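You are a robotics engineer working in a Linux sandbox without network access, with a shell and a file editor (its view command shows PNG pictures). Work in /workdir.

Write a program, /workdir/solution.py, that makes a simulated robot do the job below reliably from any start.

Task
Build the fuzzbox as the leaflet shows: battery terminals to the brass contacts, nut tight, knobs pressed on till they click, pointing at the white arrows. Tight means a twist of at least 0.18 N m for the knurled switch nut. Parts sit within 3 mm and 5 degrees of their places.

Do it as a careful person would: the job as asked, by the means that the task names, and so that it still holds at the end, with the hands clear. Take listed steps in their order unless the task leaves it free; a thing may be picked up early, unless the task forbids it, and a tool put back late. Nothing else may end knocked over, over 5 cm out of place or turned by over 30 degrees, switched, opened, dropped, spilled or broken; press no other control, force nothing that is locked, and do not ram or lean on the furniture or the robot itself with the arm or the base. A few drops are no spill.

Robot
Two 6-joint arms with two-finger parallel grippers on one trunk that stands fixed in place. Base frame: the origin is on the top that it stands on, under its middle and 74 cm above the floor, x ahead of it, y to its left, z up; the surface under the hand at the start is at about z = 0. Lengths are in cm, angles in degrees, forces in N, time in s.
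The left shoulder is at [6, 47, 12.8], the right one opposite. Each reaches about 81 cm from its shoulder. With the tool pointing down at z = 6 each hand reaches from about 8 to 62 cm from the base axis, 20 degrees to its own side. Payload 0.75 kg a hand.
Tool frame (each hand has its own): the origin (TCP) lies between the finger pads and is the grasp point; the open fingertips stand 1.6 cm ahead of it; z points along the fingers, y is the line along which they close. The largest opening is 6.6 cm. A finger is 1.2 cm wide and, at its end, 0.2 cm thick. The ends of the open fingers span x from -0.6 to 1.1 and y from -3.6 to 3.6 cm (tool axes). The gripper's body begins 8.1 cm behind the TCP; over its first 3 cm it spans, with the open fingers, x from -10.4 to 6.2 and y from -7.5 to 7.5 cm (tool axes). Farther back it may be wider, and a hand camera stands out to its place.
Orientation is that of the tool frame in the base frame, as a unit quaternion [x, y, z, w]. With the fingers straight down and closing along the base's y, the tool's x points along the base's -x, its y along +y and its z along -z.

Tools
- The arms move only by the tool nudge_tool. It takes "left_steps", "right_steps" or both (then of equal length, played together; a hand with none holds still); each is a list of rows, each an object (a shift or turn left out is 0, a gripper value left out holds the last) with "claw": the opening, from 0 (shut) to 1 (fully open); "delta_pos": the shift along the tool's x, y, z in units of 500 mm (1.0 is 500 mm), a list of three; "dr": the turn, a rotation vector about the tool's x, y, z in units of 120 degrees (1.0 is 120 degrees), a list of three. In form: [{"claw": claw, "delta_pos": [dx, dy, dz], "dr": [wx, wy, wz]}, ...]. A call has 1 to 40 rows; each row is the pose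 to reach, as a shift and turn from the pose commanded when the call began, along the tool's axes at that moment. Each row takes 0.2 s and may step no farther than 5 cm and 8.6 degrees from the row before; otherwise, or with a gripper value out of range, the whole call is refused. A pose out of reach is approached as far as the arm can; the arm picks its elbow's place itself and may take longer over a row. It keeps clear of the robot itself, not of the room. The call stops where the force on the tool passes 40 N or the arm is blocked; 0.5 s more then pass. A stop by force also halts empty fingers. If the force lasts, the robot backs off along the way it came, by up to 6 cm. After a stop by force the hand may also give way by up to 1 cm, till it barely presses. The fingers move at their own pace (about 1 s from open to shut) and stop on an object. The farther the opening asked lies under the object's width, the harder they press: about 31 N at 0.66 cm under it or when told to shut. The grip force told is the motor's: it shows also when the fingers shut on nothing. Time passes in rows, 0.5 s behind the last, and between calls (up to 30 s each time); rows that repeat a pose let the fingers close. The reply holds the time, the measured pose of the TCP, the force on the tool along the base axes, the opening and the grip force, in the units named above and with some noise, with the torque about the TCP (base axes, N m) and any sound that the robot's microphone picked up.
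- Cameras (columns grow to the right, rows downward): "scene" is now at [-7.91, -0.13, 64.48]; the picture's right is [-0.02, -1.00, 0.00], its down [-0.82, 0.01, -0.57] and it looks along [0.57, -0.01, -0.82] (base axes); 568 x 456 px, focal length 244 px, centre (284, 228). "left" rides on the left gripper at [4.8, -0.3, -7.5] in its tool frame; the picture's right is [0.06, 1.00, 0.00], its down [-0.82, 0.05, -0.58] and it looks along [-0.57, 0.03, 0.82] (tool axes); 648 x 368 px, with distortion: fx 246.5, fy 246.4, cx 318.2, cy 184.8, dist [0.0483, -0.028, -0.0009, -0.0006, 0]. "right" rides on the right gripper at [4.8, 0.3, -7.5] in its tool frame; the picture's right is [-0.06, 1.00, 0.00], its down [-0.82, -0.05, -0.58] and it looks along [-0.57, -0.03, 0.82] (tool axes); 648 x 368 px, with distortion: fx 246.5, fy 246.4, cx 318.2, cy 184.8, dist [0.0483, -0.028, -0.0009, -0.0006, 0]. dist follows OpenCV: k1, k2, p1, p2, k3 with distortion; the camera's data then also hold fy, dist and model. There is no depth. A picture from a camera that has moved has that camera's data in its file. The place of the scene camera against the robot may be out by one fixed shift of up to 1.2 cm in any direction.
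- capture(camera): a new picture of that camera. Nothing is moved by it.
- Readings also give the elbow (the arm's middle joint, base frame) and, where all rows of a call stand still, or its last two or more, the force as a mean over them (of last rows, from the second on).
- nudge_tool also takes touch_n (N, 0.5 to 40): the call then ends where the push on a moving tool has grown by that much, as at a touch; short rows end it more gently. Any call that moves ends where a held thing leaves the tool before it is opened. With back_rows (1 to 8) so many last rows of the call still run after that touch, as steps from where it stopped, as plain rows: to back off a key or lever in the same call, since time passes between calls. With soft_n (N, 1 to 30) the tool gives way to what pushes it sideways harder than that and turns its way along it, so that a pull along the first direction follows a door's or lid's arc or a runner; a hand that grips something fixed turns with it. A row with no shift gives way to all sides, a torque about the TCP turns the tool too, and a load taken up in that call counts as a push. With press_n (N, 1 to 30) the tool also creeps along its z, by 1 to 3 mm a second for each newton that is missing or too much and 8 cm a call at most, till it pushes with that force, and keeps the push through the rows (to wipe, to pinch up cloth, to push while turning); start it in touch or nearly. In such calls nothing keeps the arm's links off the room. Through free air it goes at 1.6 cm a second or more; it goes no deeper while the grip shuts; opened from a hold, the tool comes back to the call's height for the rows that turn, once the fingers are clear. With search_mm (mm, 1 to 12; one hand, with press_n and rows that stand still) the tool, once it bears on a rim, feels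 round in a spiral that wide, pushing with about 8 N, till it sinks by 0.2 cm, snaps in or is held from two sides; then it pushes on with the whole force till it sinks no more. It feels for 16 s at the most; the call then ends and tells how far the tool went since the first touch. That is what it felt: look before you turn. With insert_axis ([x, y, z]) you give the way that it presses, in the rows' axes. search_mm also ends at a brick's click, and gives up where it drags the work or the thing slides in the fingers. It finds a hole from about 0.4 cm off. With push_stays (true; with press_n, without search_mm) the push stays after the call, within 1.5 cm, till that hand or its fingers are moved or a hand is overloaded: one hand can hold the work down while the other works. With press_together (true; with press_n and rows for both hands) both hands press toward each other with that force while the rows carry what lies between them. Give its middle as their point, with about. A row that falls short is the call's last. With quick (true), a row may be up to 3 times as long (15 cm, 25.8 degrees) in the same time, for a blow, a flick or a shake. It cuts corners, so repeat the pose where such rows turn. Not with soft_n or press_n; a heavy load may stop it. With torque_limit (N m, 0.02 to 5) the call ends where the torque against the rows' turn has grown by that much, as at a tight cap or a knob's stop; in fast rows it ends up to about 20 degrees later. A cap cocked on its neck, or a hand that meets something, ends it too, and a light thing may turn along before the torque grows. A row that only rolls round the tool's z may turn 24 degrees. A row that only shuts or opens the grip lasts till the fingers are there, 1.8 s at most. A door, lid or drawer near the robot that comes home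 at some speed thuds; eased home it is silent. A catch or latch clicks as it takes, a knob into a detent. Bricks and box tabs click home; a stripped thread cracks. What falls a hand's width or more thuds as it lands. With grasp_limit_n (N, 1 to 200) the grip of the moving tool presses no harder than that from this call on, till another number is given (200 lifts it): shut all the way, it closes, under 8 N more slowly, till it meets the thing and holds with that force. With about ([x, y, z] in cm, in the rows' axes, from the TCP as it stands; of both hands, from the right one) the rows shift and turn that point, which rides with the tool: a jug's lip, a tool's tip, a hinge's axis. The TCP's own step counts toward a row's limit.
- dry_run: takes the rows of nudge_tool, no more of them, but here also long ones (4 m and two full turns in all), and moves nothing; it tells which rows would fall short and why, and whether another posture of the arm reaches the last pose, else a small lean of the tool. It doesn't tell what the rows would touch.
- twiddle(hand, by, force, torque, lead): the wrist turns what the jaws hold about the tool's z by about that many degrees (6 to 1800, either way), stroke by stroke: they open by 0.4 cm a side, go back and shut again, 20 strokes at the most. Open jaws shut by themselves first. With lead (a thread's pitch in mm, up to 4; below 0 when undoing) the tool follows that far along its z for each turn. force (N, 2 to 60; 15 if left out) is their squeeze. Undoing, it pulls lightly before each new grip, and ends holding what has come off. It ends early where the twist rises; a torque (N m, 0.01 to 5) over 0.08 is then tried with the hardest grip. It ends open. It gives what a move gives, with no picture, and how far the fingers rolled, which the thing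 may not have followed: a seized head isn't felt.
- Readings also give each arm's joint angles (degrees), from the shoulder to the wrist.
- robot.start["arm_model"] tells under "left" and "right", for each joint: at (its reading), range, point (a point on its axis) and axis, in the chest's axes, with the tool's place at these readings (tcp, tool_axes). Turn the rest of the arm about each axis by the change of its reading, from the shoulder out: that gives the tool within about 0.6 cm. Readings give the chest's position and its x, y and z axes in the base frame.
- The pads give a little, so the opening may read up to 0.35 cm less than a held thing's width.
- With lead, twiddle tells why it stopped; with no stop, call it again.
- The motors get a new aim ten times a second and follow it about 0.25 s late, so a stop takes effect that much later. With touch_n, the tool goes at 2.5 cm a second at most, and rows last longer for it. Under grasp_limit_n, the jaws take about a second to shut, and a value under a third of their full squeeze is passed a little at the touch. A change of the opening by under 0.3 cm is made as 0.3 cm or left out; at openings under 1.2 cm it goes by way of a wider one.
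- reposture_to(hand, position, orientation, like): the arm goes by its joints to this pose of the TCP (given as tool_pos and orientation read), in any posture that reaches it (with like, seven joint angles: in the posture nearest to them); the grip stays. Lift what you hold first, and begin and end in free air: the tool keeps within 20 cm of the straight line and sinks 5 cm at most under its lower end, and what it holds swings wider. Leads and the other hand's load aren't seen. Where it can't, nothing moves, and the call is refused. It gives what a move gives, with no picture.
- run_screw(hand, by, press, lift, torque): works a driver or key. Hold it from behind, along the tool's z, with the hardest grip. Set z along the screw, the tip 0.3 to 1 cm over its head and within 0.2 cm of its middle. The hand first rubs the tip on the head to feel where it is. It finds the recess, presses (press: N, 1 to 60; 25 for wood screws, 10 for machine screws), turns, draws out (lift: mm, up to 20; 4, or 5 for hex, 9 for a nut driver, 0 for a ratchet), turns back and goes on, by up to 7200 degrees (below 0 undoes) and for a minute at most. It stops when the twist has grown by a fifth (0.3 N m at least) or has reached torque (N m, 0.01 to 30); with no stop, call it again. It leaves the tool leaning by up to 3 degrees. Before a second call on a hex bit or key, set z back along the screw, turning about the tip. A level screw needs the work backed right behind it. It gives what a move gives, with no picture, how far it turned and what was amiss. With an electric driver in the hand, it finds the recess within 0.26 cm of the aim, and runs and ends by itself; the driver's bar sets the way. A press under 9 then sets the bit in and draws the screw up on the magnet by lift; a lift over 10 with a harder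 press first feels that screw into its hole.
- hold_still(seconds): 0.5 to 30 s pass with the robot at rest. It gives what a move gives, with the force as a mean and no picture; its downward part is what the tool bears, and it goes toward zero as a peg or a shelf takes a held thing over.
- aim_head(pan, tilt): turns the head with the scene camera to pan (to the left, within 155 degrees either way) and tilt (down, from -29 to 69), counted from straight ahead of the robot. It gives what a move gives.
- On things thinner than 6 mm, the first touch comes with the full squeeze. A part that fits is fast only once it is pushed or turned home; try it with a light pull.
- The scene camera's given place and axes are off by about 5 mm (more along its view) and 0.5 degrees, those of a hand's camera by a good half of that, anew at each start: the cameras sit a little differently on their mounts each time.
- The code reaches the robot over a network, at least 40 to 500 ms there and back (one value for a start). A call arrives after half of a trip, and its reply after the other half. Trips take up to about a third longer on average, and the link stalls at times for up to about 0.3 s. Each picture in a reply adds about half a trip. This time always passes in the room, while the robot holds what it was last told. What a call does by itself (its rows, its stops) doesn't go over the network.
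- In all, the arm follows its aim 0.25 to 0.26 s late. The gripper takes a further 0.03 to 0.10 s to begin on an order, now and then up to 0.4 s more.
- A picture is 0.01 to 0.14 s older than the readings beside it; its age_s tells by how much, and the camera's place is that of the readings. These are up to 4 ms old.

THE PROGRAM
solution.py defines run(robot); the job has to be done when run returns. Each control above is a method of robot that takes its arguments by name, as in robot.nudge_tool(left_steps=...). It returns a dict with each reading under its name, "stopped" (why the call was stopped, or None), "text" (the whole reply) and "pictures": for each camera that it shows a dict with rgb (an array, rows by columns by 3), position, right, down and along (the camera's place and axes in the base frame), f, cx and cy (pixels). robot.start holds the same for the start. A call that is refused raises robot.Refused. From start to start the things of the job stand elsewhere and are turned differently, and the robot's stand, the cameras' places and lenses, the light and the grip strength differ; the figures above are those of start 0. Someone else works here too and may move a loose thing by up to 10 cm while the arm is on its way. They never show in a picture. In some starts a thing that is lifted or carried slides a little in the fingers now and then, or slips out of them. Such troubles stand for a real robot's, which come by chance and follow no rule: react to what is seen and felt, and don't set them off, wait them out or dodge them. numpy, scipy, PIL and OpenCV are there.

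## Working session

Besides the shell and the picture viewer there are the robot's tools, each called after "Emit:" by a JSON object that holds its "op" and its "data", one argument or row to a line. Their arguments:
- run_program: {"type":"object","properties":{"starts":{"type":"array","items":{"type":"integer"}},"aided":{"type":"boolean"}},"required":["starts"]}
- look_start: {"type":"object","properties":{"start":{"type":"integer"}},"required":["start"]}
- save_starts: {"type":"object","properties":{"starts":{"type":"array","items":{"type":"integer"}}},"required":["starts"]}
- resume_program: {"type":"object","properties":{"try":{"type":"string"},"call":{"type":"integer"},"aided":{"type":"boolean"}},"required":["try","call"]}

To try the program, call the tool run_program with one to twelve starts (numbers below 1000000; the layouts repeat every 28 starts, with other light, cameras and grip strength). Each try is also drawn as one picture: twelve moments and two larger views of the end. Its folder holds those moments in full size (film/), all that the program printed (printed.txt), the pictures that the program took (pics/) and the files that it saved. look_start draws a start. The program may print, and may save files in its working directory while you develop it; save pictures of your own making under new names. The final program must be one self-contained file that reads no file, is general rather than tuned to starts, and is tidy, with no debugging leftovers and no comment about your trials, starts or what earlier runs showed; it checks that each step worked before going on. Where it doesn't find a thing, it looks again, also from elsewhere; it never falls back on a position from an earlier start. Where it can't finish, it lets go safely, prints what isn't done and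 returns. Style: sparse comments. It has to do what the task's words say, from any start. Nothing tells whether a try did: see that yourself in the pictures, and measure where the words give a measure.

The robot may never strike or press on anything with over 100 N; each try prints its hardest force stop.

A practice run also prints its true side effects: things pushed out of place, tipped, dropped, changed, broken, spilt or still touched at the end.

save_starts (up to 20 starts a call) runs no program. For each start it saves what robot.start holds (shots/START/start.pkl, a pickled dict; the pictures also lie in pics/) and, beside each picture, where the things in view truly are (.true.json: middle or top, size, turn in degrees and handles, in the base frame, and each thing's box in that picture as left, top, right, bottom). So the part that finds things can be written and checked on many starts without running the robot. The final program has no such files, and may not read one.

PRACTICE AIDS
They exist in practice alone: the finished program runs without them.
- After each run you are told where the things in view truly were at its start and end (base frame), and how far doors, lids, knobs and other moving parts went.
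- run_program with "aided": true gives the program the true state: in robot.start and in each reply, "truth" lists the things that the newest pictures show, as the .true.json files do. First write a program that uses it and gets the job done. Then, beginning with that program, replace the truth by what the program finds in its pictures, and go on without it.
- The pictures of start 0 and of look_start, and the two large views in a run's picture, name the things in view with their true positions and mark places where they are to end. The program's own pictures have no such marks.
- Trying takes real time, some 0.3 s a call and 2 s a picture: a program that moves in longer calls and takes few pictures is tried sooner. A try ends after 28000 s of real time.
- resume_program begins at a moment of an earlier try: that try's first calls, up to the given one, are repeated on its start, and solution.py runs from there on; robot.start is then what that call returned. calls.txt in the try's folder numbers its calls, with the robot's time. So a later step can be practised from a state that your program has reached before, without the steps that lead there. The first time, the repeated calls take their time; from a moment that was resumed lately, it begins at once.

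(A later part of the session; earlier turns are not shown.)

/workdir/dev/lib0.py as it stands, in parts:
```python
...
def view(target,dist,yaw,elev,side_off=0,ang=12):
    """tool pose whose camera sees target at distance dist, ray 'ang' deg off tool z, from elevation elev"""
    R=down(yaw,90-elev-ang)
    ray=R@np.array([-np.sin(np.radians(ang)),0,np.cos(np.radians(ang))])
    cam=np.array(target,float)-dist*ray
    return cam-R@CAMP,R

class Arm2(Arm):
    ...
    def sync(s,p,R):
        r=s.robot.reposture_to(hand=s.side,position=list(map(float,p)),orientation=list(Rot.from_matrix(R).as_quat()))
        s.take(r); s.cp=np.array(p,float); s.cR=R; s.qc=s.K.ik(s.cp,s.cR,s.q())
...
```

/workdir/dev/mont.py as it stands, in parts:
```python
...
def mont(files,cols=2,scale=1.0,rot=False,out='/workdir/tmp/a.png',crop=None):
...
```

View /workdir/tmp/a.png

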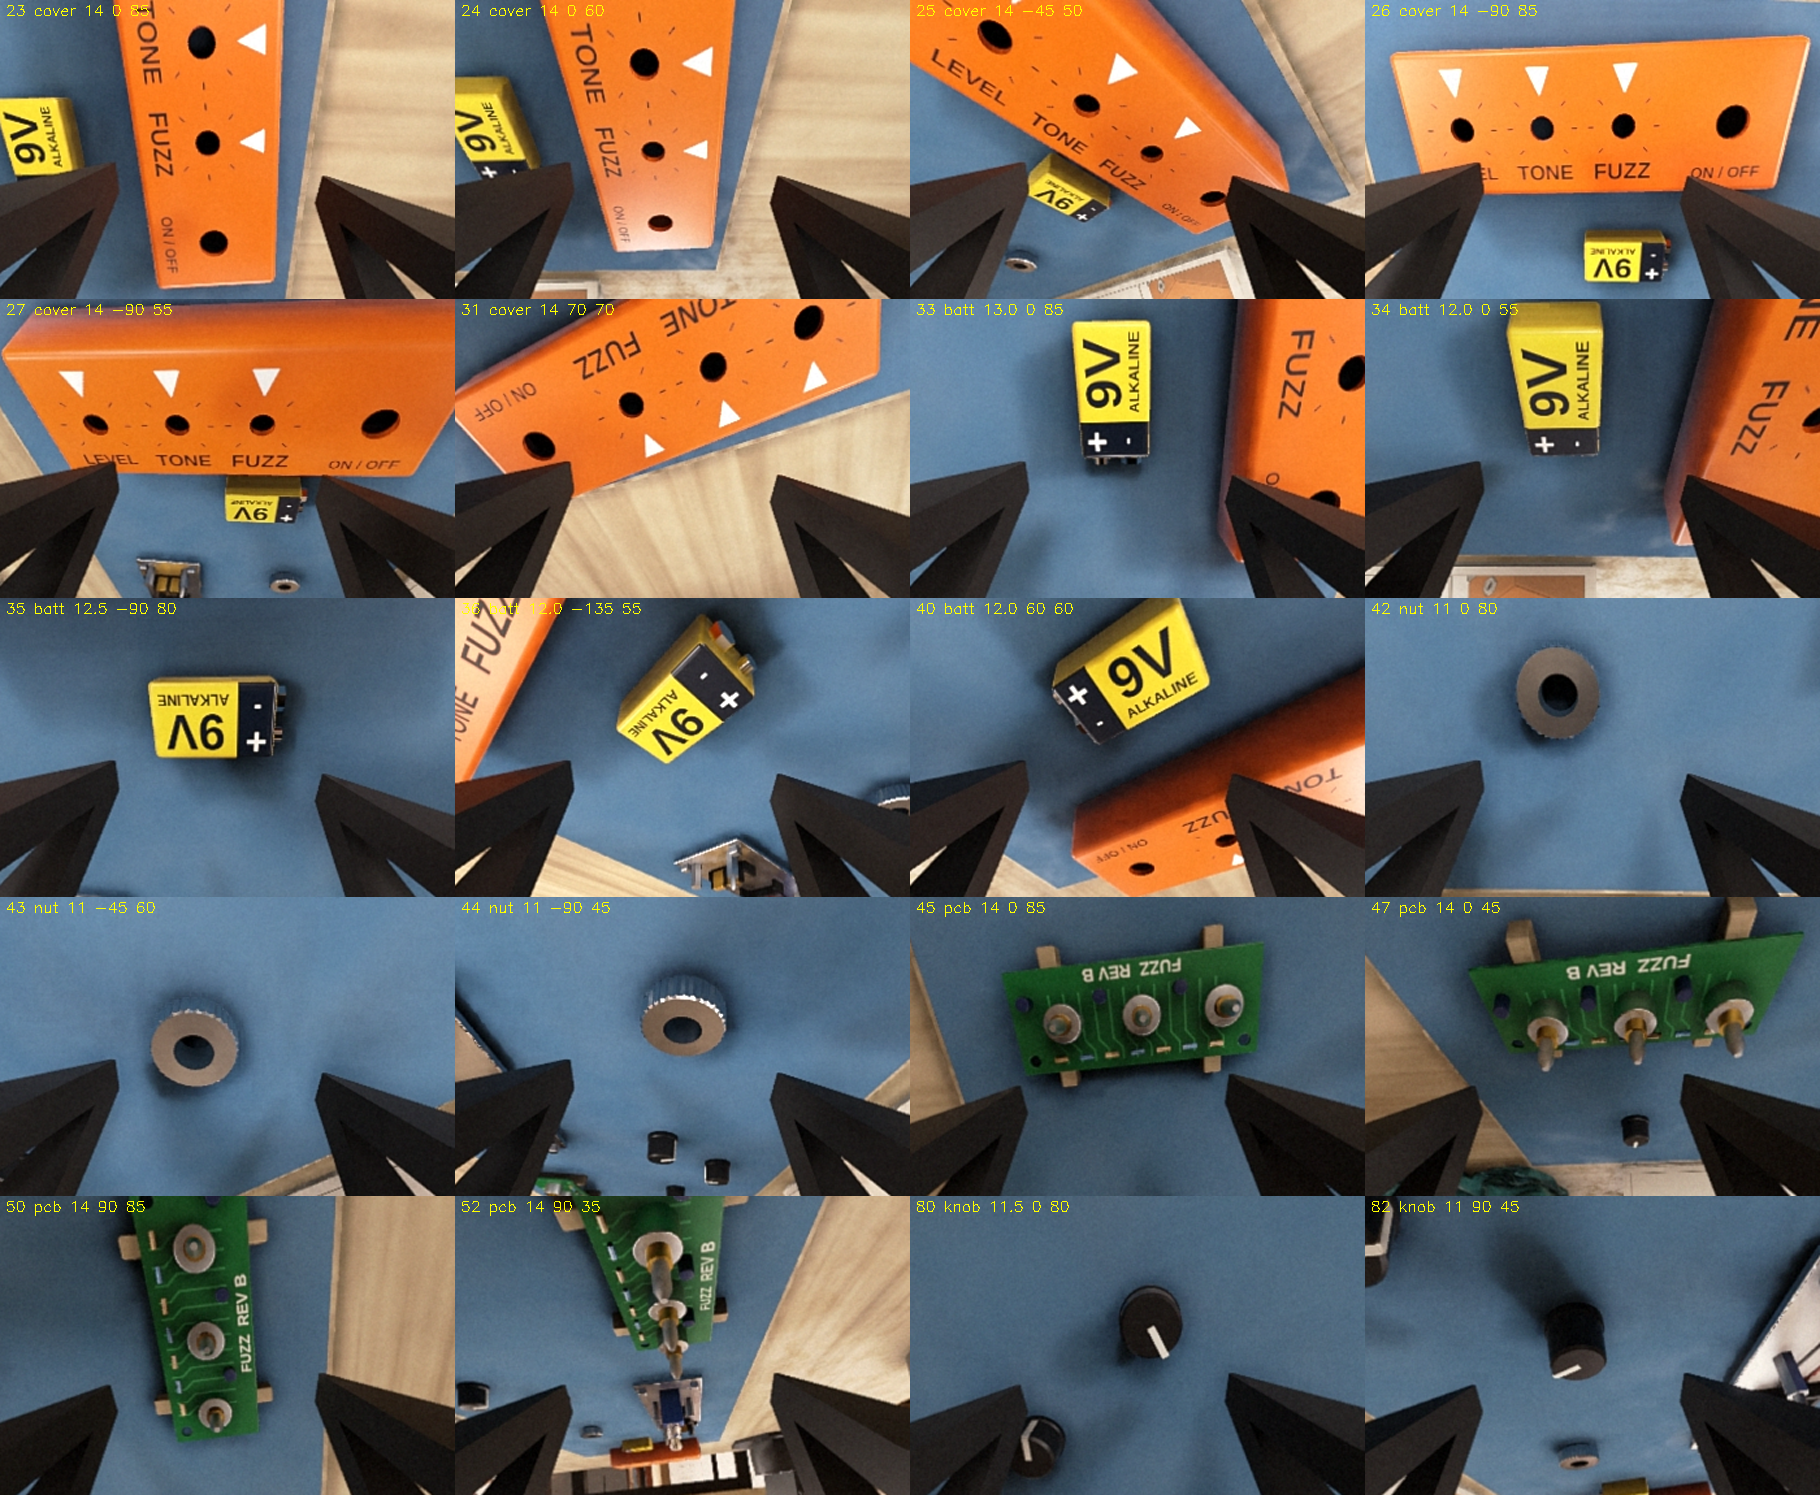

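View /workdir/tmp/b.png

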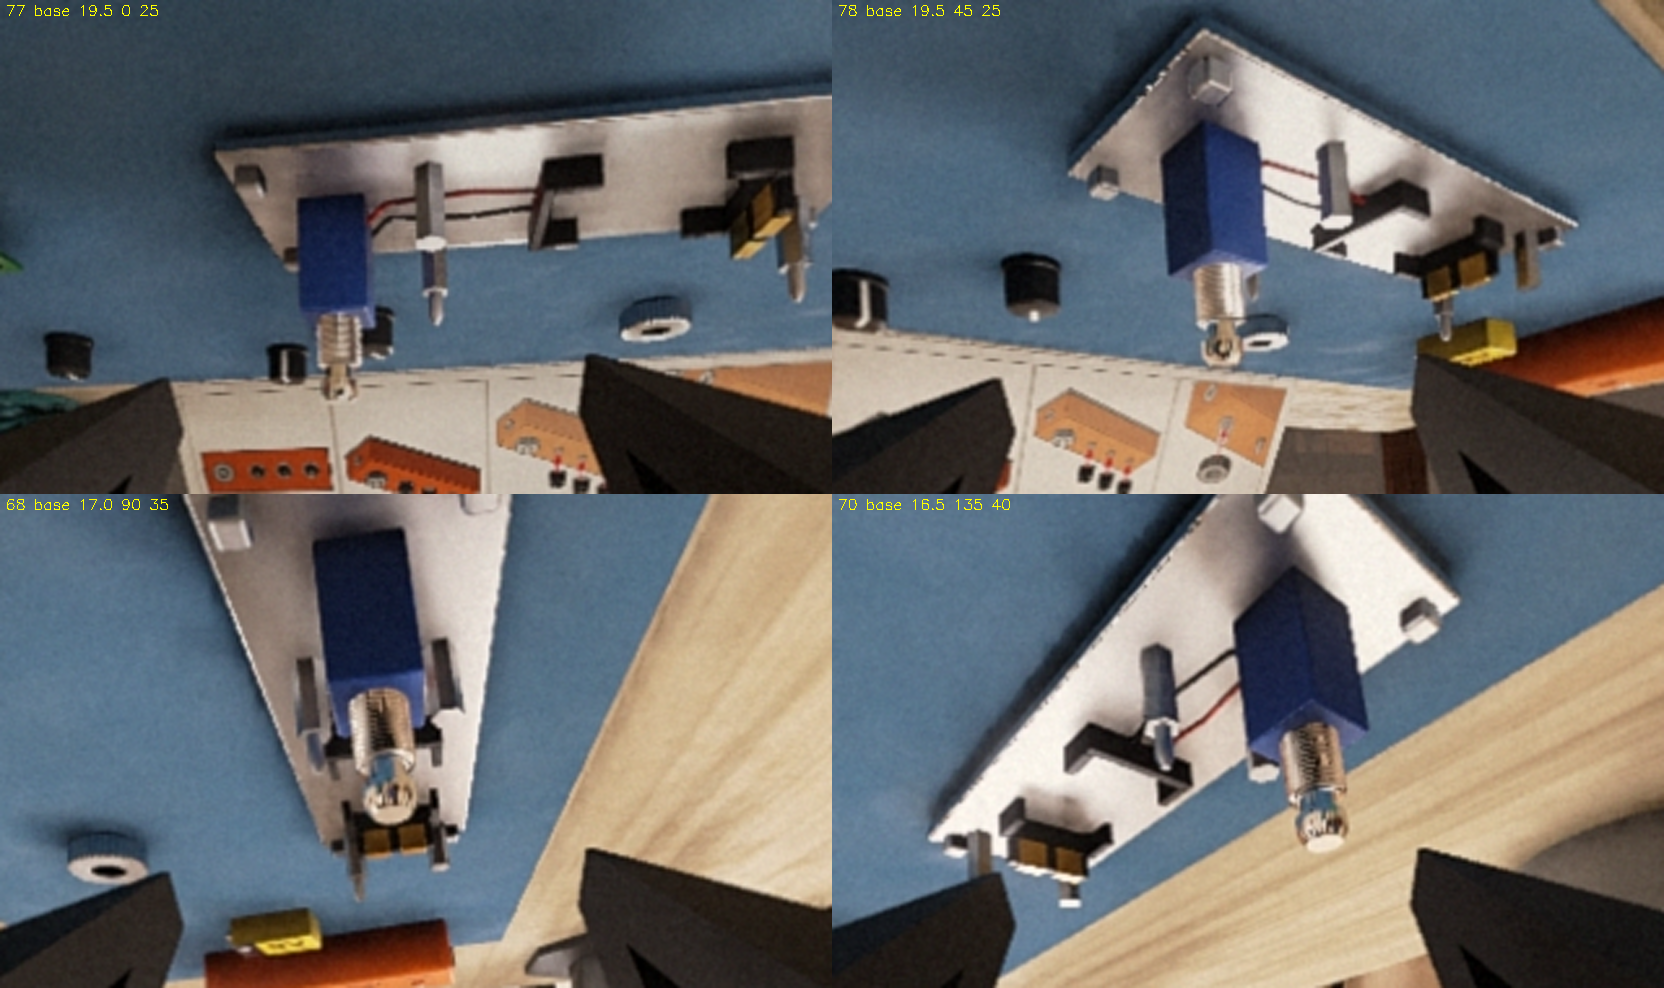

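```bash
cd /workdir
cat > dev/vis.py <<'EOF'
import numpy as np, cv2
from scipy.spatial.transform import Rotation as Rot

def rot(v): return Rot.from_rotvec(v, degrees=True).as_matrix()
def rotvec(R): return Rot.from_matrix(R).as_rotvec(degrees=True)
def pose(p=(0,0,0), R=None):
    T=np.eye(4); T[:3,3]=p
    if R is not None: T[:3,:3]=R
    return T
def flat(x,y,z,yaw=0): return pose((x,y,z),rot([0,0,yaw]))
def inv(T): return pose(-T[:3,:3].T@T[:3,3],T[:3,:3].T)
def apply(T,P): return np.asarray(P,float)@T[:3,:3].T+T[:3,3]
def bump(T,d): return T@pose(d[:3],rot(d[3:]))
def gap(A,B):
    D=inv(A)@B
    return np.r_[D[:3,3],rotvec(D[:3,:3])]
def unit(v): return v/np.maximum(np.linalg.norm(v,axis=-1,keepdims=True),1e-9)
RAD=np.pi/180

# colour, spread of log brightness, spread of hue
PAINT=dict(none=((128,128,128),9,9),board=((72,105,138),.3,.08),plate=((150,138,132),.6,.08),black=((33,31,32),.35,.2),
  switch=((30,42,110),.4,.15),brass=((160,115,40),.6,.15),steel=((130,125,122),1.2,.2),green=((25,78,35),.35,.15),
  orange=((235,115,40),.3,.15),white=((235,230,225),.2,.08),yellow=((225,200,55),.35,.15),hole=((25,18,18),.6,.5),
  wood=((190,160,120),.35,.1),can=((140,125,112),.5,.1))
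NAMES=list(PAINT)
def tone(rgb):
    l=np.log(np.asarray(rgb,np.float32)+12)
    return np.stack([l.mean(-1),l[...,0]-l[...,2],l[...,1]-(l[...,0]+l[...,2])/2],-1)
MEAN=tone([PAINT[n][0] for n in NAMES]); VAR=np.array([(PAINT[n][1],PAINT[n][2],PAINT[n][2]*.7) for n in NAMES])**2
STEP=.2

class Solid:
    def __init__(s,paint,lo,hi,round_=None,edges=True):
        lo,hi=np.array(lo,float),np.array(hi,float)
        s.paint=NAMES.index(paint); s.round=round_; s.lo,s.hi=lo,hi; s.edges=edges
        nxt=np.roll(lo,-1,0); n=unit(np.cross(nxt-lo,hi-lo))
        s.n=np.vstack([n,[0,0,1],[0,0,-1]]); s.d=np.r_[(n*lo).sum(1),hi[0,2],-lo[0,2]]
        thin=hi[0,2]-lo[0,2]<.05
        if round_:
            x,y,r0,r1=round_; P=[];T=[]
            for r,z in [(r1,hi[0,2])]+([] if thin else [(r0,lo[0,2])]):
                a=np.linspace(0,2*np.pi,int(r*31.3)+6,endpoint=False); c,si=np.cos(a),np.sin(a)
                P.append(np.c_[x+r*c,y+r*si,z+0*a]); T.append(np.c_[-si,c,0*a])
            s.P,s.T=np.vstack(P),np.vstack(T)
        else:
            ends=list(zip(hi,np.roll(hi,-1,0)))+([] if thin else list(zip(lo,nxt))+list(zip(lo,hi)))
            s.P,s.T=line_points(ends)
    def outline(s,eye):
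        if not s.round or s.hi[0,2]-s.lo[0,2]<.05: return s.P,s.T
        x,y,r0,r1=s.round; z0,z1=s.lo[0,2],s.hi[0,2]
        r=r0+(r1-r0)*(eye[2]-z0)/(z1-z0); dist=np.hypot(eye[0]-x,eye[1]-y)
        a=np.arctan2(eye[1]-y,eye[0]-x)+np.array([1,-1])*np.arccos(np.clip(r/max(dist,1e-6),-1,1))
        P,T=line_points([(np.array([x+r0*np.cos(t),y+r0*np.sin(t),z0]),np.array([x+r1*np.cos(t),y+r1*np.sin(t),z1])) for t in a])
        return np.vstack([s.P,P]),np.vstack([s.T,T])
def line_points(ends):
    P=[];T=[]
    for a,b in ends:
        n=int(np.linalg.norm(b-a)/STEP+.513)+1
        P.append(a+(b-a)*((np.arange(n)+.5)/n)[:,None]); T.append(np.tile(unit(b-a),(n,1)))
    return np.vstack(P),np.vstack(T)
def prism(paint,xy,z0,z1,**k): return Solid(paint,[(x,y,z0) for x,y in xy],[(x,y,z1) for x,y in xy],**k)
def box(paint,x0,x1,y0,y1,z0,z1,**k):
    x0,x1=sorted((x0,x1)); y0,y1=sorted((y0,y1))
    return prism(paint,[(x0,y0),(x1,y0),(x1,y1),(x0,y1)],z0,z1,**k)
def cone(paint,x,y,r0,r1,z0,z1,**k):
    a=np.linspace(0,2*np.pi,24 if r0>.6 else 14,endpoint=False); g=2/(1+np.cos(a[1]/2))
    ring=lambda r,z: np.c_[x+g*r*np.cos(a),y+g*r*np.sin(a),z+0*a]
    return Solid(paint,ring(r0,z0),ring(r1,z1),(x,y,r0,r1),**k)

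def cast(scene,eye,dirs):
    """Distance to, and paint of, the first solid along each ray."""
    best=np.full(len(dirs),np.inf); paint=np.zeros(len(dirs),int)
    for model,T in scene:
        o=apply(inv(T),eye); D=dirs@T[:3,:3]
        for s in model:
            den=D@s.n.T; num=s.d-s.n@o
            t=num/np.where(np.abs(den)<1e-9,1e-9,den)
            tin=np.where(den<0,t,-np.inf).max(1); tout=np.where(den>=0,t,np.inf).min(1)
            hit=(tin<tout)&(tin>0)&(tin<best)
            best[hit]=tin[hit]; paint[hit]=s.paint
    return best,paint

class View:
    def __init__(s,pic,T=None):
        s.rgb=pic['rgb']; s.img=s.rgb.astype(np.float32)
        s.f=np.array([pic['f'],pic.get('fy',pic['f'])]); s.c=np.array([pic['cx'],pic['cy']])
        s.dist=np.array(pic.get('dist',np.zeros(5)),float)
        s.told=pose(pic['position'],Rot.from_matrix(np.array([pic['right'],pic['down'],pic['along']]).T).as_matrix())
        s.T=s.told if T is None else T
        s.tone=tone(cv2.GaussianBlur(s.img,(0,0),.7))
        s.free=np.ones(s.rgb.shape[:2],bool)
    def pixels(s,Pc):
        x=Pc[...,:2]/np.maximum(Pc[...,2:],.3); r2=np.minimum((x*x).sum(-1),3); k1,k2,p1,p2,k3=s.dist
        u,v=x[...,0],x[...,1]; g=1+r2*(k1+r2*(k2+r2*k3))
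        return np.stack([u*g+2*p1*u*v+p2*(r2+2*u*u),v*g+p1*(r2+2*v*v)+2*p2*u*v],-1)*s.f+s.c
    def project(s,P): return s.pixels(apply(inv(s.T),P))
    def rays(s,uv):
        K=np.array([[s.f[0],0,s.c[0]],[0,s.f[1],s.c[1]],[0,0,1]])
        x=cv2.undistortPoints(np.array(uv,float).reshape(-1,1,2),K,s.dist).reshape(-1,2)
        return np.c_[x,np.ones(len(x))]@s.T[:3,:3].T
    def on_plane(s,uv,z):
        d=s.rays(uv); return s.T[:3,3]+d*((z-s.T[2,3])/np.minimum(d[:,2:],-1e-3))
    def inside(s,uv,m=3):
        h,w=s.free.shape
        ok=(uv[...,0]>m)&(uv[...,0]<w-1-m)&(uv[...,1]>m)&(uv[...,1]<h-1-m)
        i=np.clip(np.round(uv).astype(int),0,[w-1,h-1])
        return ok&s.free[i[...,1],i[...,0]]
def sample(img,uv):
    uv=uv.astype(np.float32); shape=uv.shape[:-1]; uv=uv.reshape(len(uv),-1,2)
    return cv2.remap(img,uv[...,0],uv[...,1],cv2.INTER_LINEAR,borderMode=cv2.BORDER_REPLICATE).reshape(*shape,-1)

class Edges:
    """The visible edge points of a model, with the colour step to be expected across each."""
    def __init__(s,view,model,T,others=(),spacing=2.5):
        eye=view.T[:3,3]; o=apply(inv(T),eye)
        parts=[m.outline(o) for m in model if m.edges]
        P=np.vstack([p for p,_ in parts]); D=np.vstack([t for _,t in parts])
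        owner=np.concatenate([[m.paint]*len(p) for m,(p,_) in zip([m for m in model if m.edges],parts)])
        M=inv(view.T)@T; Pc=apply(M,P); uv=view.pixels(Pc)
        along=view.pixels(Pc+.01*D@M[:3,:3].T)-uv
        idx=np.flatnonzero((Pc[:,2]>2)&view.inside(uv)&(np.linalg.norm(along,axis=1)>.02*view.f[0]/np.maximum(Pc[:,2],1)*.1))
        W=apply(T,P[idx]); ray=W-eye; dist=np.linalg.norm(ray,axis=1); ray/=dist[:,None]
        side=unit(np.cross(ray,D[idx]@T[:3,:3].T))
        offs=np.array([-2.4,-.6,.6,2.4])/view.f[0]
        t,paint=cast([(model,T),*others],eye,(ray[None]+offs[:,None,None]*side[None]).reshape(-1,3))
        t,paint=t.reshape(4,-1),paint.reshape(4,-1)
        a,b=paint[1],paint[2]; near=np.minimum(t[1],t[2])
        step=MEAN[b]-MEAN[a]; w=step/(VAR[a]+VAR[b]); contrast=np.sqrt((w*step).sum(1))
        ok=(paint[0]==a)&(paint[3]==b)&(contrast>1.2)&(near>dist-.25)&(near<dist+.3)&((a==owner[idx])|(b==owner[idx]))
        cell=np.round(uv[idx]/spacing).astype(int)
        keep=np.flatnonzero(ok); keep=keep[np.unique(cell[keep]@[1,1000]+(a[keep]*20+b[keep])*10**6,return_index=True)[1]]
        s.idx=idx[keep]; s.P=P[s.idx]; s.uv=uv[s.idx]; s.a,s.b=a[keep],b[keep]
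        s.w=(w/np.maximum(contrast,1e-6)[:,None]**2)[keep]
        n=unit(along[s.idx]@[[0,1],[-1,0]])
        s.n=n*np.sign(((view.project(W[keep]+.01*side[keep])-s.uv)*n).sum(1))[:,None]
        s.view=view
    def profile(s,img,uv,reach,step=.5):
        d=np.arange(-reach,reach+step/2,step); t=s.n@[[0,1],[-1,0]]
        g=uv[:,None,None]+d[None,:,None,None]*s.n[:,None,None]+np.array([-1,0,1])[None,None,:,None]*t[:,None,None]
        return d,sample(img,g).mean(2)
    def measure(s,reach):
        """Offsets along the normals to the edges seen, and how clear each is."""
        d,prof=s.profile(s.view.tone,s.uv,reach+1.5)
        f=(prof*s.w[:,None]).sum(2); g=f[:,6:]-f[:,:-6]; d=d[3:-3]
        peak=np.zeros_like(g,bool); peak[:,1:-1]=(g[:,1:-1]>=g[:,:-2])&(g[:,1:-1]>g[:,2:])
        k=np.argmax(np.where(peak,np.minimum(g,.9)*np.exp(-.5*(d/reach)**2),0),1); i=np.arange(len(k))
        clear=np.where(peak[i,k],g[i,k],0); off=d[k]
        for _ in range(2):
            e,c=s.profile(s.view.img,s.uv+off[:,None]*s.n,2.25)
            lo,hi=c[:,:2].mean(1),c[:,-2:].mean(1); jump=hi-lo
            frac=((c-lo[:,None])*jump[:,None]).sum(2)/np.maximum((jump*jump).sum(1),1)[:,None]
            off=off+np.clip((.5-frac.mean(1))*5,-1,1)
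        good=(clear>.2)&(np.linalg.norm(jump,axis=1)>10)&s.view.inside(s.uv+off[:,None]*s.n)
        return off,good
    def jacobian(s,T):
        M=inv(s.view.T)@T; Pc=apply(M,s.P); uv=s.view.pixels(Pc)
        g=np.stack([((s.view.pixels(Pc+.01*M[:3,k])-uv)*s.n).sum(1)/.01 for k in range(3)],1)
        return ((uv-s.uv)*s.n).sum(1),np.c_[g,np.cross(s.P,g)*RAD]

class Fit: pass
def refine(view,model,T0,cov,others=(),start=None,reaches=(7,4,2.5,2.5)):
    """Pose of the model that best fits the picture's edges and the prior (T0, cov)."""
    T=T0 if start is None else start; prior=np.linalg.inv(cov); r=Fit()
    r.T,r.share,r.count,r.info,r.rms=T,0.,0,np.zeros((6,6)),9.
    for reach in reaches:
        E=Edges(view,model,T,others)
        if len(E.P)<8: return r
        off,good=E.measure(reach)
        for scale in (reach,max(reach/2,1.5),max(reach/3,1.3),max(reach/3,1.3)):
            now,J=E.jacobian(T); res=off-now
            w=good*np.maximum(1-(res/(scale*1.3))**2,0)**2
            w=w/.5**2/max(1,w.sum()/40)
            H=J.T@(J*w[:,None])
            T=bump(T,np.linalg.solve(H+prior,J.T@(w*res)-prior@gap(T0,T)))
    hit=good&(np.abs(res)<1.2)
    r.T,r.info,r.count,r.share,r.E,r.res,r.hit,r.off=T,H,int(hit.sum()),hit.mean(),E,res,hit,off
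    r.rms=np.sqrt(np.mean(res[hit]**2)) if hit.any() else 9.
    return r

def search(view,model,T0,cov,others=(),shift=30,turns=(0,)):
    """Coarse match over picture shifts and turns about the model's z; gives a pose to refine from."""
    best=(-1,T0); g=np.arange(-shift,shift+1,2.); grid=np.stack(np.meshgrid(g,g),-1).reshape(-1,2)
    soft=cv2.GaussianBlur(view.tone,(0,0),1.)
    for turn in turns:
        T=T0@flat(0,0,0,turn); E=Edges(view,model,T,others,spacing=5)
        if len(E.P)<8: continue
        uv=E.uv[:,None]+grid[None]; n=2*E.n[:,None]
        step=((sample(soft,uv+n)-sample(soft,uv-n))*E.w[:,None]).sum(2)
        score=(np.clip(step,-.1,.6)*view.inside(uv)).mean(0)*(1-.15*(grid**2).sum(1)/shift**2)
        k=np.argmax(score)
        if score[k]>best[0]:
            _,J=E.jacobian(T); H=J.T@J/len(J)*4
            d=np.linalg.solve(H+np.linalg.inv(cov),J.T@(E.n@grid[k])/len(J)*4)
            best=(score[k],bump(T,d))
    return best[1],best[0]

def spread(*s): return np.diag(np.array(s,float)**2)
def moved(T):
    """Turns small motions in the outer frame of T into small motions in T's own frame."""
    R,p=T[:3,:3],T[:3,3]; A=np.zeros((6,6)); A[:3,:3]=A[3:,3:]=R.T
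    A[:3,3:]=-R.T@np.array([[0,-p[2],p[1]],[p[2],0,-p[0]],[-p[1],p[0],0]])*RAD
    return A
EOF
cat > dev/dbg.py <<'EOF'
import sys,pickle,glob; sys.path.insert(0,'/workdir/dev')
from vis import *
from mont import mont
np.set_printoptions(precision=2,suppress=True,linewidth=200)
def draw(view,fits,s=3,crop=None,label='',wire=None):
    im=cv2.resize(view.rgb[...,::-1],None,fx=s,fy=s,interpolation=cv2.INTER_CUBIC)
    pts=[]
    for r in fits:
        if not hasattr(r,'E'): continue
        uv=view.project(apply(r.T,r.E.P)); pts.append(uv)
        for p,h in zip(uv,r.hit): cv2.circle(im,tuple(np.round(((p+.5)*s-.5)*16).astype(int)),16,(0,255,0) if h else (0,0,255),-1,cv2.LINE_AA,4)
    for model,T in wire or []:
        for m in model:
            P,_=m.outline(apply(inv(T),view.T[:3,3])); uv=view.project(apply(T,P)); pts.append(uv[view.inside(uv)])
            for p in uv[view.inside(uv)]: cv2.circle(im,tuple(np.round(((p+.5)*s-.5)*16).astype(int)),8,(255,0,255),-1,cv2.LINE_AA,4)
    if crop is None and pts:
        a=np.vstack(pts); crop=np.r_[np.maximum(a.min(0)-12,0),a.max(0)+12].astype(int) if len(a) else None
    if crop is not None: im=im[int(crop[1]*s):int(crop[3]*s),int(crop[0]*s):int(crop[2]*s)].copy()
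    cv2.putText(im,label,(5,15),0,.5,(0,255,255),1)
    return im
def ortho(view,T,z,xr,yr,s=80,grid=True):
    x=np.arange(xr[0],xr[1],1/s); y=np.arange(yr[1],yr[0],-1/s)
    X,Y=np.meshgrid(x,y); uv=view.project(apply(T,np.stack([X,Y,X*0+z],-1))).astype(np.float32)
    im=cv2.remap(view.rgb[...,::-1].copy(),uv[...,0],uv[...,1],cv2.INTER_CUBIC)
    if grid:
        for gx in range(int(np.ceil(xr[0])),int(xr[1])+1):
            for gy in range(int(np.ceil(yr[0])),int(yr[1])+1):
                cv2.drawMarker(im,(int((gx-xr[0])*s),int((yr[1]-gy)*s)),(0,255,255) if gx and gy else (0,0,255),0,7,1)
    return im
def finger_mask(view):
    g=cv2.GaussianBlur(view.rgb.max(2),(0,0),1.5)<75
    g=cv2.morphologyEx(g.astype(np.uint8),cv2.MORPH_OPEN,np.ones((5,5),np.uint8))
    return g
EOF
cat > tmp/g1.py <<'EOF'
import sys; sys.path.insert(0,'dev')
from dbg import *
LOG=pickle.load(open('runs/007_start4/log.pkl','rb')); P=[e for e in LOG if e['kind']=='pic']
# open-finger masks
M={}
for side in ('left','right'):
    a=np.percentile([e['pic']['rgb'].max(2) for e in P if e['side']==side],75,axis=0)<95
    M[side]=cv2.dilate(cv2.morphologyEx(a.astype(np.uint8),cv2.MORPH_OPEN,np.ones((3,3),np.uint8)),np.ones((7,7),np.uint8))==0
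pickle.dump(M,open('tmp/masks4.pkl','wb'))
base=[box('plate',-8,8,-2.9,2.9,.28,.3),box('switch',4.4,6.4,-.9,.9,.3,3.4)]
board=[([box('board',-31,31,-14,14,-1,0)],flat(34,4,1.1,-90))]
T0=flat(27.5,4,1.1,-90); ims=[]; out={}
for i in [0,1,12,15,61,62,66,77]:
    v=View(P[i]['pic']); v.free=M[P[i]['side']]
    A=moved(inv(v.T)@T0); cov=A@spread(.6,.6,.6,4,4,4)@A.T
    T,sc=search(v,base[:1],T0,cov,board,40,range(-8,9,2))
    r=refine(v,base[:1],T0,cov,board,T,(10,7,4,3,2.5))
    print(i,sc,r.share,r.count,r.rms,gap(T0,r.T))
    ims.append(ortho(v,r.T,.3,(-9,9),(-4,4),50))
mont(ims,2)
EOF
python3 tmp/g1.py
```

```text
0 0.41850951829390565 0.0 0 9.0 [ 0.61 -0.06 -0.11 -0.09 -1.24  2.03]
1 0.43275115712641427 0.8442622950819673 103 0.23876542966013778 [ 1.1  -0.13 -0.28  1.46 -1.68  1.05]
12 0.46430534685188796 0.9038461538461539 141 0.3105587635012054 [ 0.99 -0.14 -0.17  0.29 -1.18  1.17]
15 0.4584876986875692 0.9404761904761905 158 0.2979840613934016 [ 0.87 -0.17 -0.14 -0.5  -1.33  1.18]
61 0.281201526213153 0.0 0 9.0 [-0.84  0.36  0.13  1.41  1.18  2.07]
62 0.48048199003389835 0.8287292817679558 150 0.30893657112581596 [-0.94  0.36 -0.04  4.23  1.2   2.24]
66 0.5073194173519657 0.8902439024390244 146 0.3080581534299063 [ 0.11  0.22 -0.37  1.27  1.23  0.67]
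77 0.30062051490172753 0.7614213197969543 150 0.28605933994776 [-2.03 -0.67  0.92  2.86  0.61  3.73]
```

View /workdir/tmp/a.png

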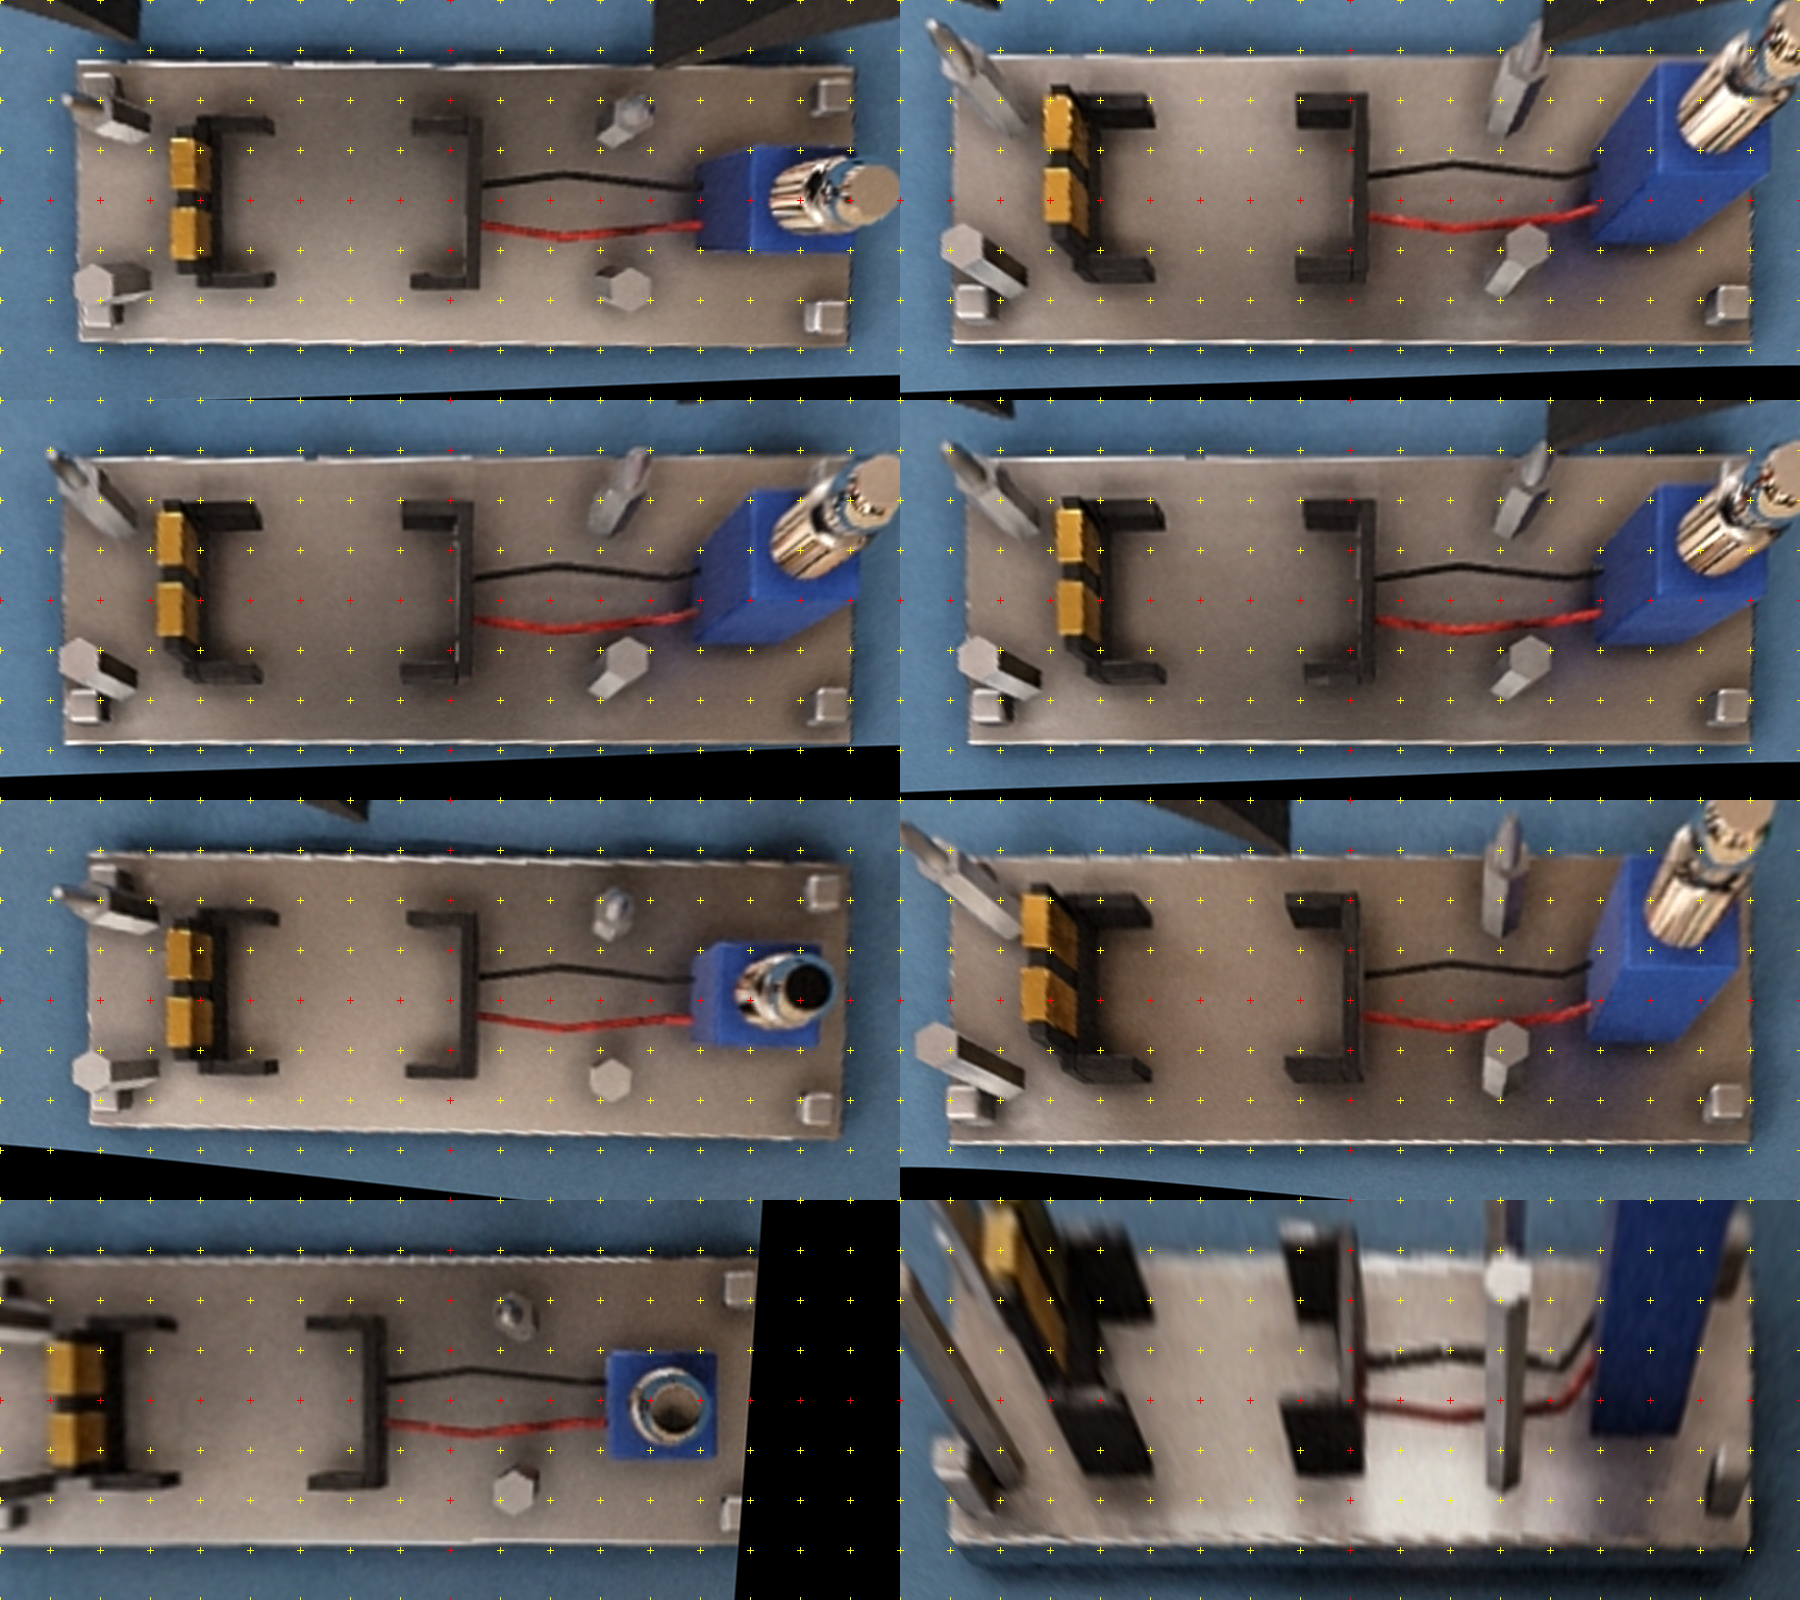

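```bash
cd /workdir; cat > dev/ba.py <<'EOF'
from dbg import *
def bundle(build,par,free,obs,iters=4,sig=.3,verbose=True,reach=(4,2.5)):
    """obs: list of dict(view,T0,cov,T,others). Updates par and obs[i]['T']."""
    for it in range(iters):
        model=build(par); pert=[build({**par,k:par[k]+1e-4}) for k in free]
        H=np.eye(len(free))/sig**2; b=np.zeros(len(free)); rms=[]
        for o in obs:
            v=o['view']; oth=o.get('others',())
            r=refine(v,model,o['T0'],o['cov'],oth,o['T'],reach); o['fit']=r
            if r.count<12 or r.share<.4: continue
            o['T']=r.T; E=r.E; eye=apply(inv(E.T),v.T[:3,3])
            pts=lambda m: np.vstack([s.outline(eye)[0] for s in m if s.edges])
            P0=pts(model); _,J=E.jacobian(r.T); G=[]
            for m in pert:
                P1=pts(m)
                G.append(((P1[E.idx]-P0[E.idx])*J[:,:3]).sum(1)/1e-4 if len(P1)==len(P0) else np.zeros(len(J)))
            G=np.array(G).T; w=r.good*np.maximum(1-(r.res/(3 if it<iters-2 else 1.7))**2,0)**2/.5**2/4
            pr=np.linalg.inv(o['cov']); A=J.T@(J*w[:,None])+pr; B=J.T@(G*w[:,None]); g=J.T@(w*r.res)-pr@gap(o['T0'],r.T)
            H+=G.T@(G*w[:,None])-B.T@np.linalg.solve(A,B); b+=G.T@(w*r.res)-B.T@np.linalg.solve(A,g); rms.append((r.rms,r.share))
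        d=np.linalg.solve(H,b)
        for k,x in zip(free,d): par[k]+=float(np.clip(x,-.2,.2))
        if verbose: print(it,len(rms),np.mean(rms,0),np.abs(d).max())
    sd=np.sqrt(np.diag(np.linalg.inv(H)))
    print(' '.join(f'{k}={par[k]:.3f}({s:.3f})' for k,s in zip(free,sd)))
def load4():
    LOG=pickle.load(open('/workdir/runs/007_start4/log.pkl','rb')); P=[e for e in LOG if e['kind']=='pic']
    M=pickle.load(open('/workdir/tmp/masks4.pkl','rb'))
    for e in P:
        e['view']=View(e['pic']); e['view'].free=M[e['side']]
    return P
EOF
sed -i 's/        s.view=view$/        s.view,s.T=view,T/; s/    r.rms=np.sqrt(np.mean/    r.good=good; r.rms=np.sqrt(np.mean/' dev/vis.py
cat > tmp/g2.py <<'EOF'
import sys; sys.path.insert(0,'dev')
from ba import *
P=load4()
par=dict(pz=.3,sx=5.7,sw=.9,sh=3.4,r0=.05,r1=.3,ra=-1.1,wi=1.4,wo=1.62,h=1.0,l0=-5.3,l1=-5.0,la=-3.9,hl=1.5,b0=-5.4,b1=-4.95,by0=.15,by1=1.1,bh=1.7,bl=.6,lw=1.4,px=-6.8,px2=3.05,py=1.65,ph=2.3,
   bx=6.5,by=0.,ul=8.,uw=2.9,hr=1.0)
def build(p):
    globals().update(p); m=[box('board',-31,31,by-7.5,by+20.5,-1,0,edges=False),box('board',-ul,ul,-uw,uw,0,pz-.02,edges=False),box('plate',-ul,ul,-uw,uw,pz-.02,pz),box('switch',sx-sw,sx+sw,-sw,sw,pz,sh),
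      box('black',r0,r1,-wo,wo,pz,hr),box('black',l0,l1,-lw,lw,pz,hl),cone('none',sx,0,.65,.6,sh,6,edges=False)]
    for s in (1,-1):
        m+=[box('black',ra,r1,s*wi,s*wo,pz,h),box('black',l0,la,s*wi,s*wo,pz,h),box('brass',b0,b1,s*by0,s*by1,bl,bh)]
        for x in (px,px2): m+=[cone('none',x,s*py,.42,.42,pz,ph,edges=False)]
        for x in (-7.4,7.4): m+=[box('none',x-.3,x+.3,s*2,s*2.6,pz,.8,edges=False)]
    m+=[cone('none',x,py,.25,.2,ph,3.3,edges=False) for x in (px,px2)]
    return m
T0=flat(27.5,4,1.1,-90); obs=[]
for i in list(range(23))+list(range(61,80)):
    v=P[i]['view']; A=moved(inv(v.T)@T0); cov=A@spread(.8,.8,.8,4,4,4)@A.T
    T,sc=search(v,build(par),T0,cov,(),50,range(-8,9,2))
    r=refine(v,build(par),T0,cov,(),T,(8,6,4,3)); print(i,round(sc,2),round(r.share,2),end=' | ')
    obs.append(dict(view=v,T0=T0,cov=cov,T=r.T,i=i))
free='sx sw sh r0 r1 ra wi wo h hr l0 l1 la hl b0 b1 by0 by1 bh bl lw'.split()
bundle(build,par,free,obs,7)
print([(o['i'],round(o['fit'].share,2)) for o in obs])
pickle.dump((par,[(o['i'],o['T'],o['fit'].info,o['fit'].share) for o in obs]),open('tmp/base_ba.pkl','wb'))
mont([draw(o['view'],[o['fit']],2.6) for o in obs if o['i'] in (1,4,77,70)],2)
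EOF
time python3 tmp/g2.py
```

```text
0 0.39 0.79 | 1 0.41 0.78 | 2 0.29 0.75 | 3 0.35 0.84 | 4 0.37 0.82 | 5 0.37 0.92 | 6 0.38 0.87 | 7 0.42 0.83 | 8 0.31 0.87 | 9 0.33 0.81 | 10 0.22 0.78 | 11 0.36 0.56 | 12 0.4 0.72 | 13 0.4 0.81 | 14 0.38 0.84 | 15 0.4 0.75 | 16 0.4 0.83 | 17 0.24 0.7 | 18 0.31 0.9 | 19 0.35 0.87 | 20 0.39 0.69 | 21 0.4 0.79 | 22 0.43 0.79 | 61 0.27 0.86 | 62 0.41 0.77 | 63 0.3 0.78 | 64 0.27 0.96 | 65 0.28 0.82 | 66 0.33 0.86 | 67 0.33 0.88 | 68 0.38 0.96 | 69 0.27 0.81 | 70 0.23 0.73 | 71 0.23 0.87 | 72 0.33 0.56 | 73 0.36 0.79 | 74 0.42 0.87 | 75 0.34 0.88 | 76 0.39 0.75 | 77 0.27 0.89 | 78 0.25 0.78 | 79 0.29 0.93 | 0 42 [0.44 0.81] 0.10069029551834334
1 42 [0.38 0.88] 0.09776884804061062
2 42 [0.36 0.88] 0.07358999322638649
3 42 [0.35 0.89] 0.03232826245053167
4 42 [0.35 0.89] 0.022429712564474475
5 42 [0.35 0.89] 0.009049021441055488
6 42 [0.35 0.89] 0.008817191159882335
sx=5.624(0.005) sw=0.870(0.001) sh=3.375(0.010) r0=0.027(0.006) r1=0.301(0.006) ra=-1.064(0.006) wi=1.413(0.003) wo=1.668(0.002) h=1.115(0.006) hr=1.101(0.009) l0=-5.276(0.007) l1=-5.001(0.005) la=-3.910(0.006) hl=1.591(0.018) b0=-5.446(0.006) b1=-5.008(0.006) by0=0.172(0.005) by1=1.104(0.005) bh=2.003(0.009) bl=0.691(0.042) lw=1.405(0.008)
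[(0, np.float64(0.93)), (1, np.float64(0.91)), (2, np.float64(0.92)), (3, np.float64(0.89)), (4, np.float64(0.93)), (5, np.float64(0.97)), (6, np.float64(0.97)), (7, np.float64(0.97)), (8, np.float64(0.94)), (9, np.float64(0.9)), (10, np.float64(0.85)), (11, np.float64(0.61)), (12, np.float64(0.88)), (13, np.float64(0.89)), (14, np.float64(0.91)), (15, np.float64(0.88)), (16, np.float64(0.9)), (17, np.float64(0.89)), (18, np.float64(0.95)), (19, np.float64(0.99)), (20, np.float64(0.82)), (21, np.float64(0.82)), (22, np.float64(0.85)), (61, np.float64(0.98)), (62, np.float64(0.91)), (63, np.float64(0.89)), (64, np.float64(0.97)), (65, np.float64(0.93)), (66, np.float64(0.96)), (67, np.float64(0.92)), (68, np.float64(0.94)), (69, np.float64(0.83)), (70, np.float64(0.76)), (71, np.float64(0.92)), (72, np.float64(0.56)), (73, np.float64(0.92)), (74, np.float64(0.89)), (75, np.float64(0.93)), (76, np.float64(0.89)), (77, np.float64(0.85)), (78, np.float64(0.81)), (79, np.float64(0.97))]
real	0m32.542s
user	0m31.574s
sys	0m1.586s
```

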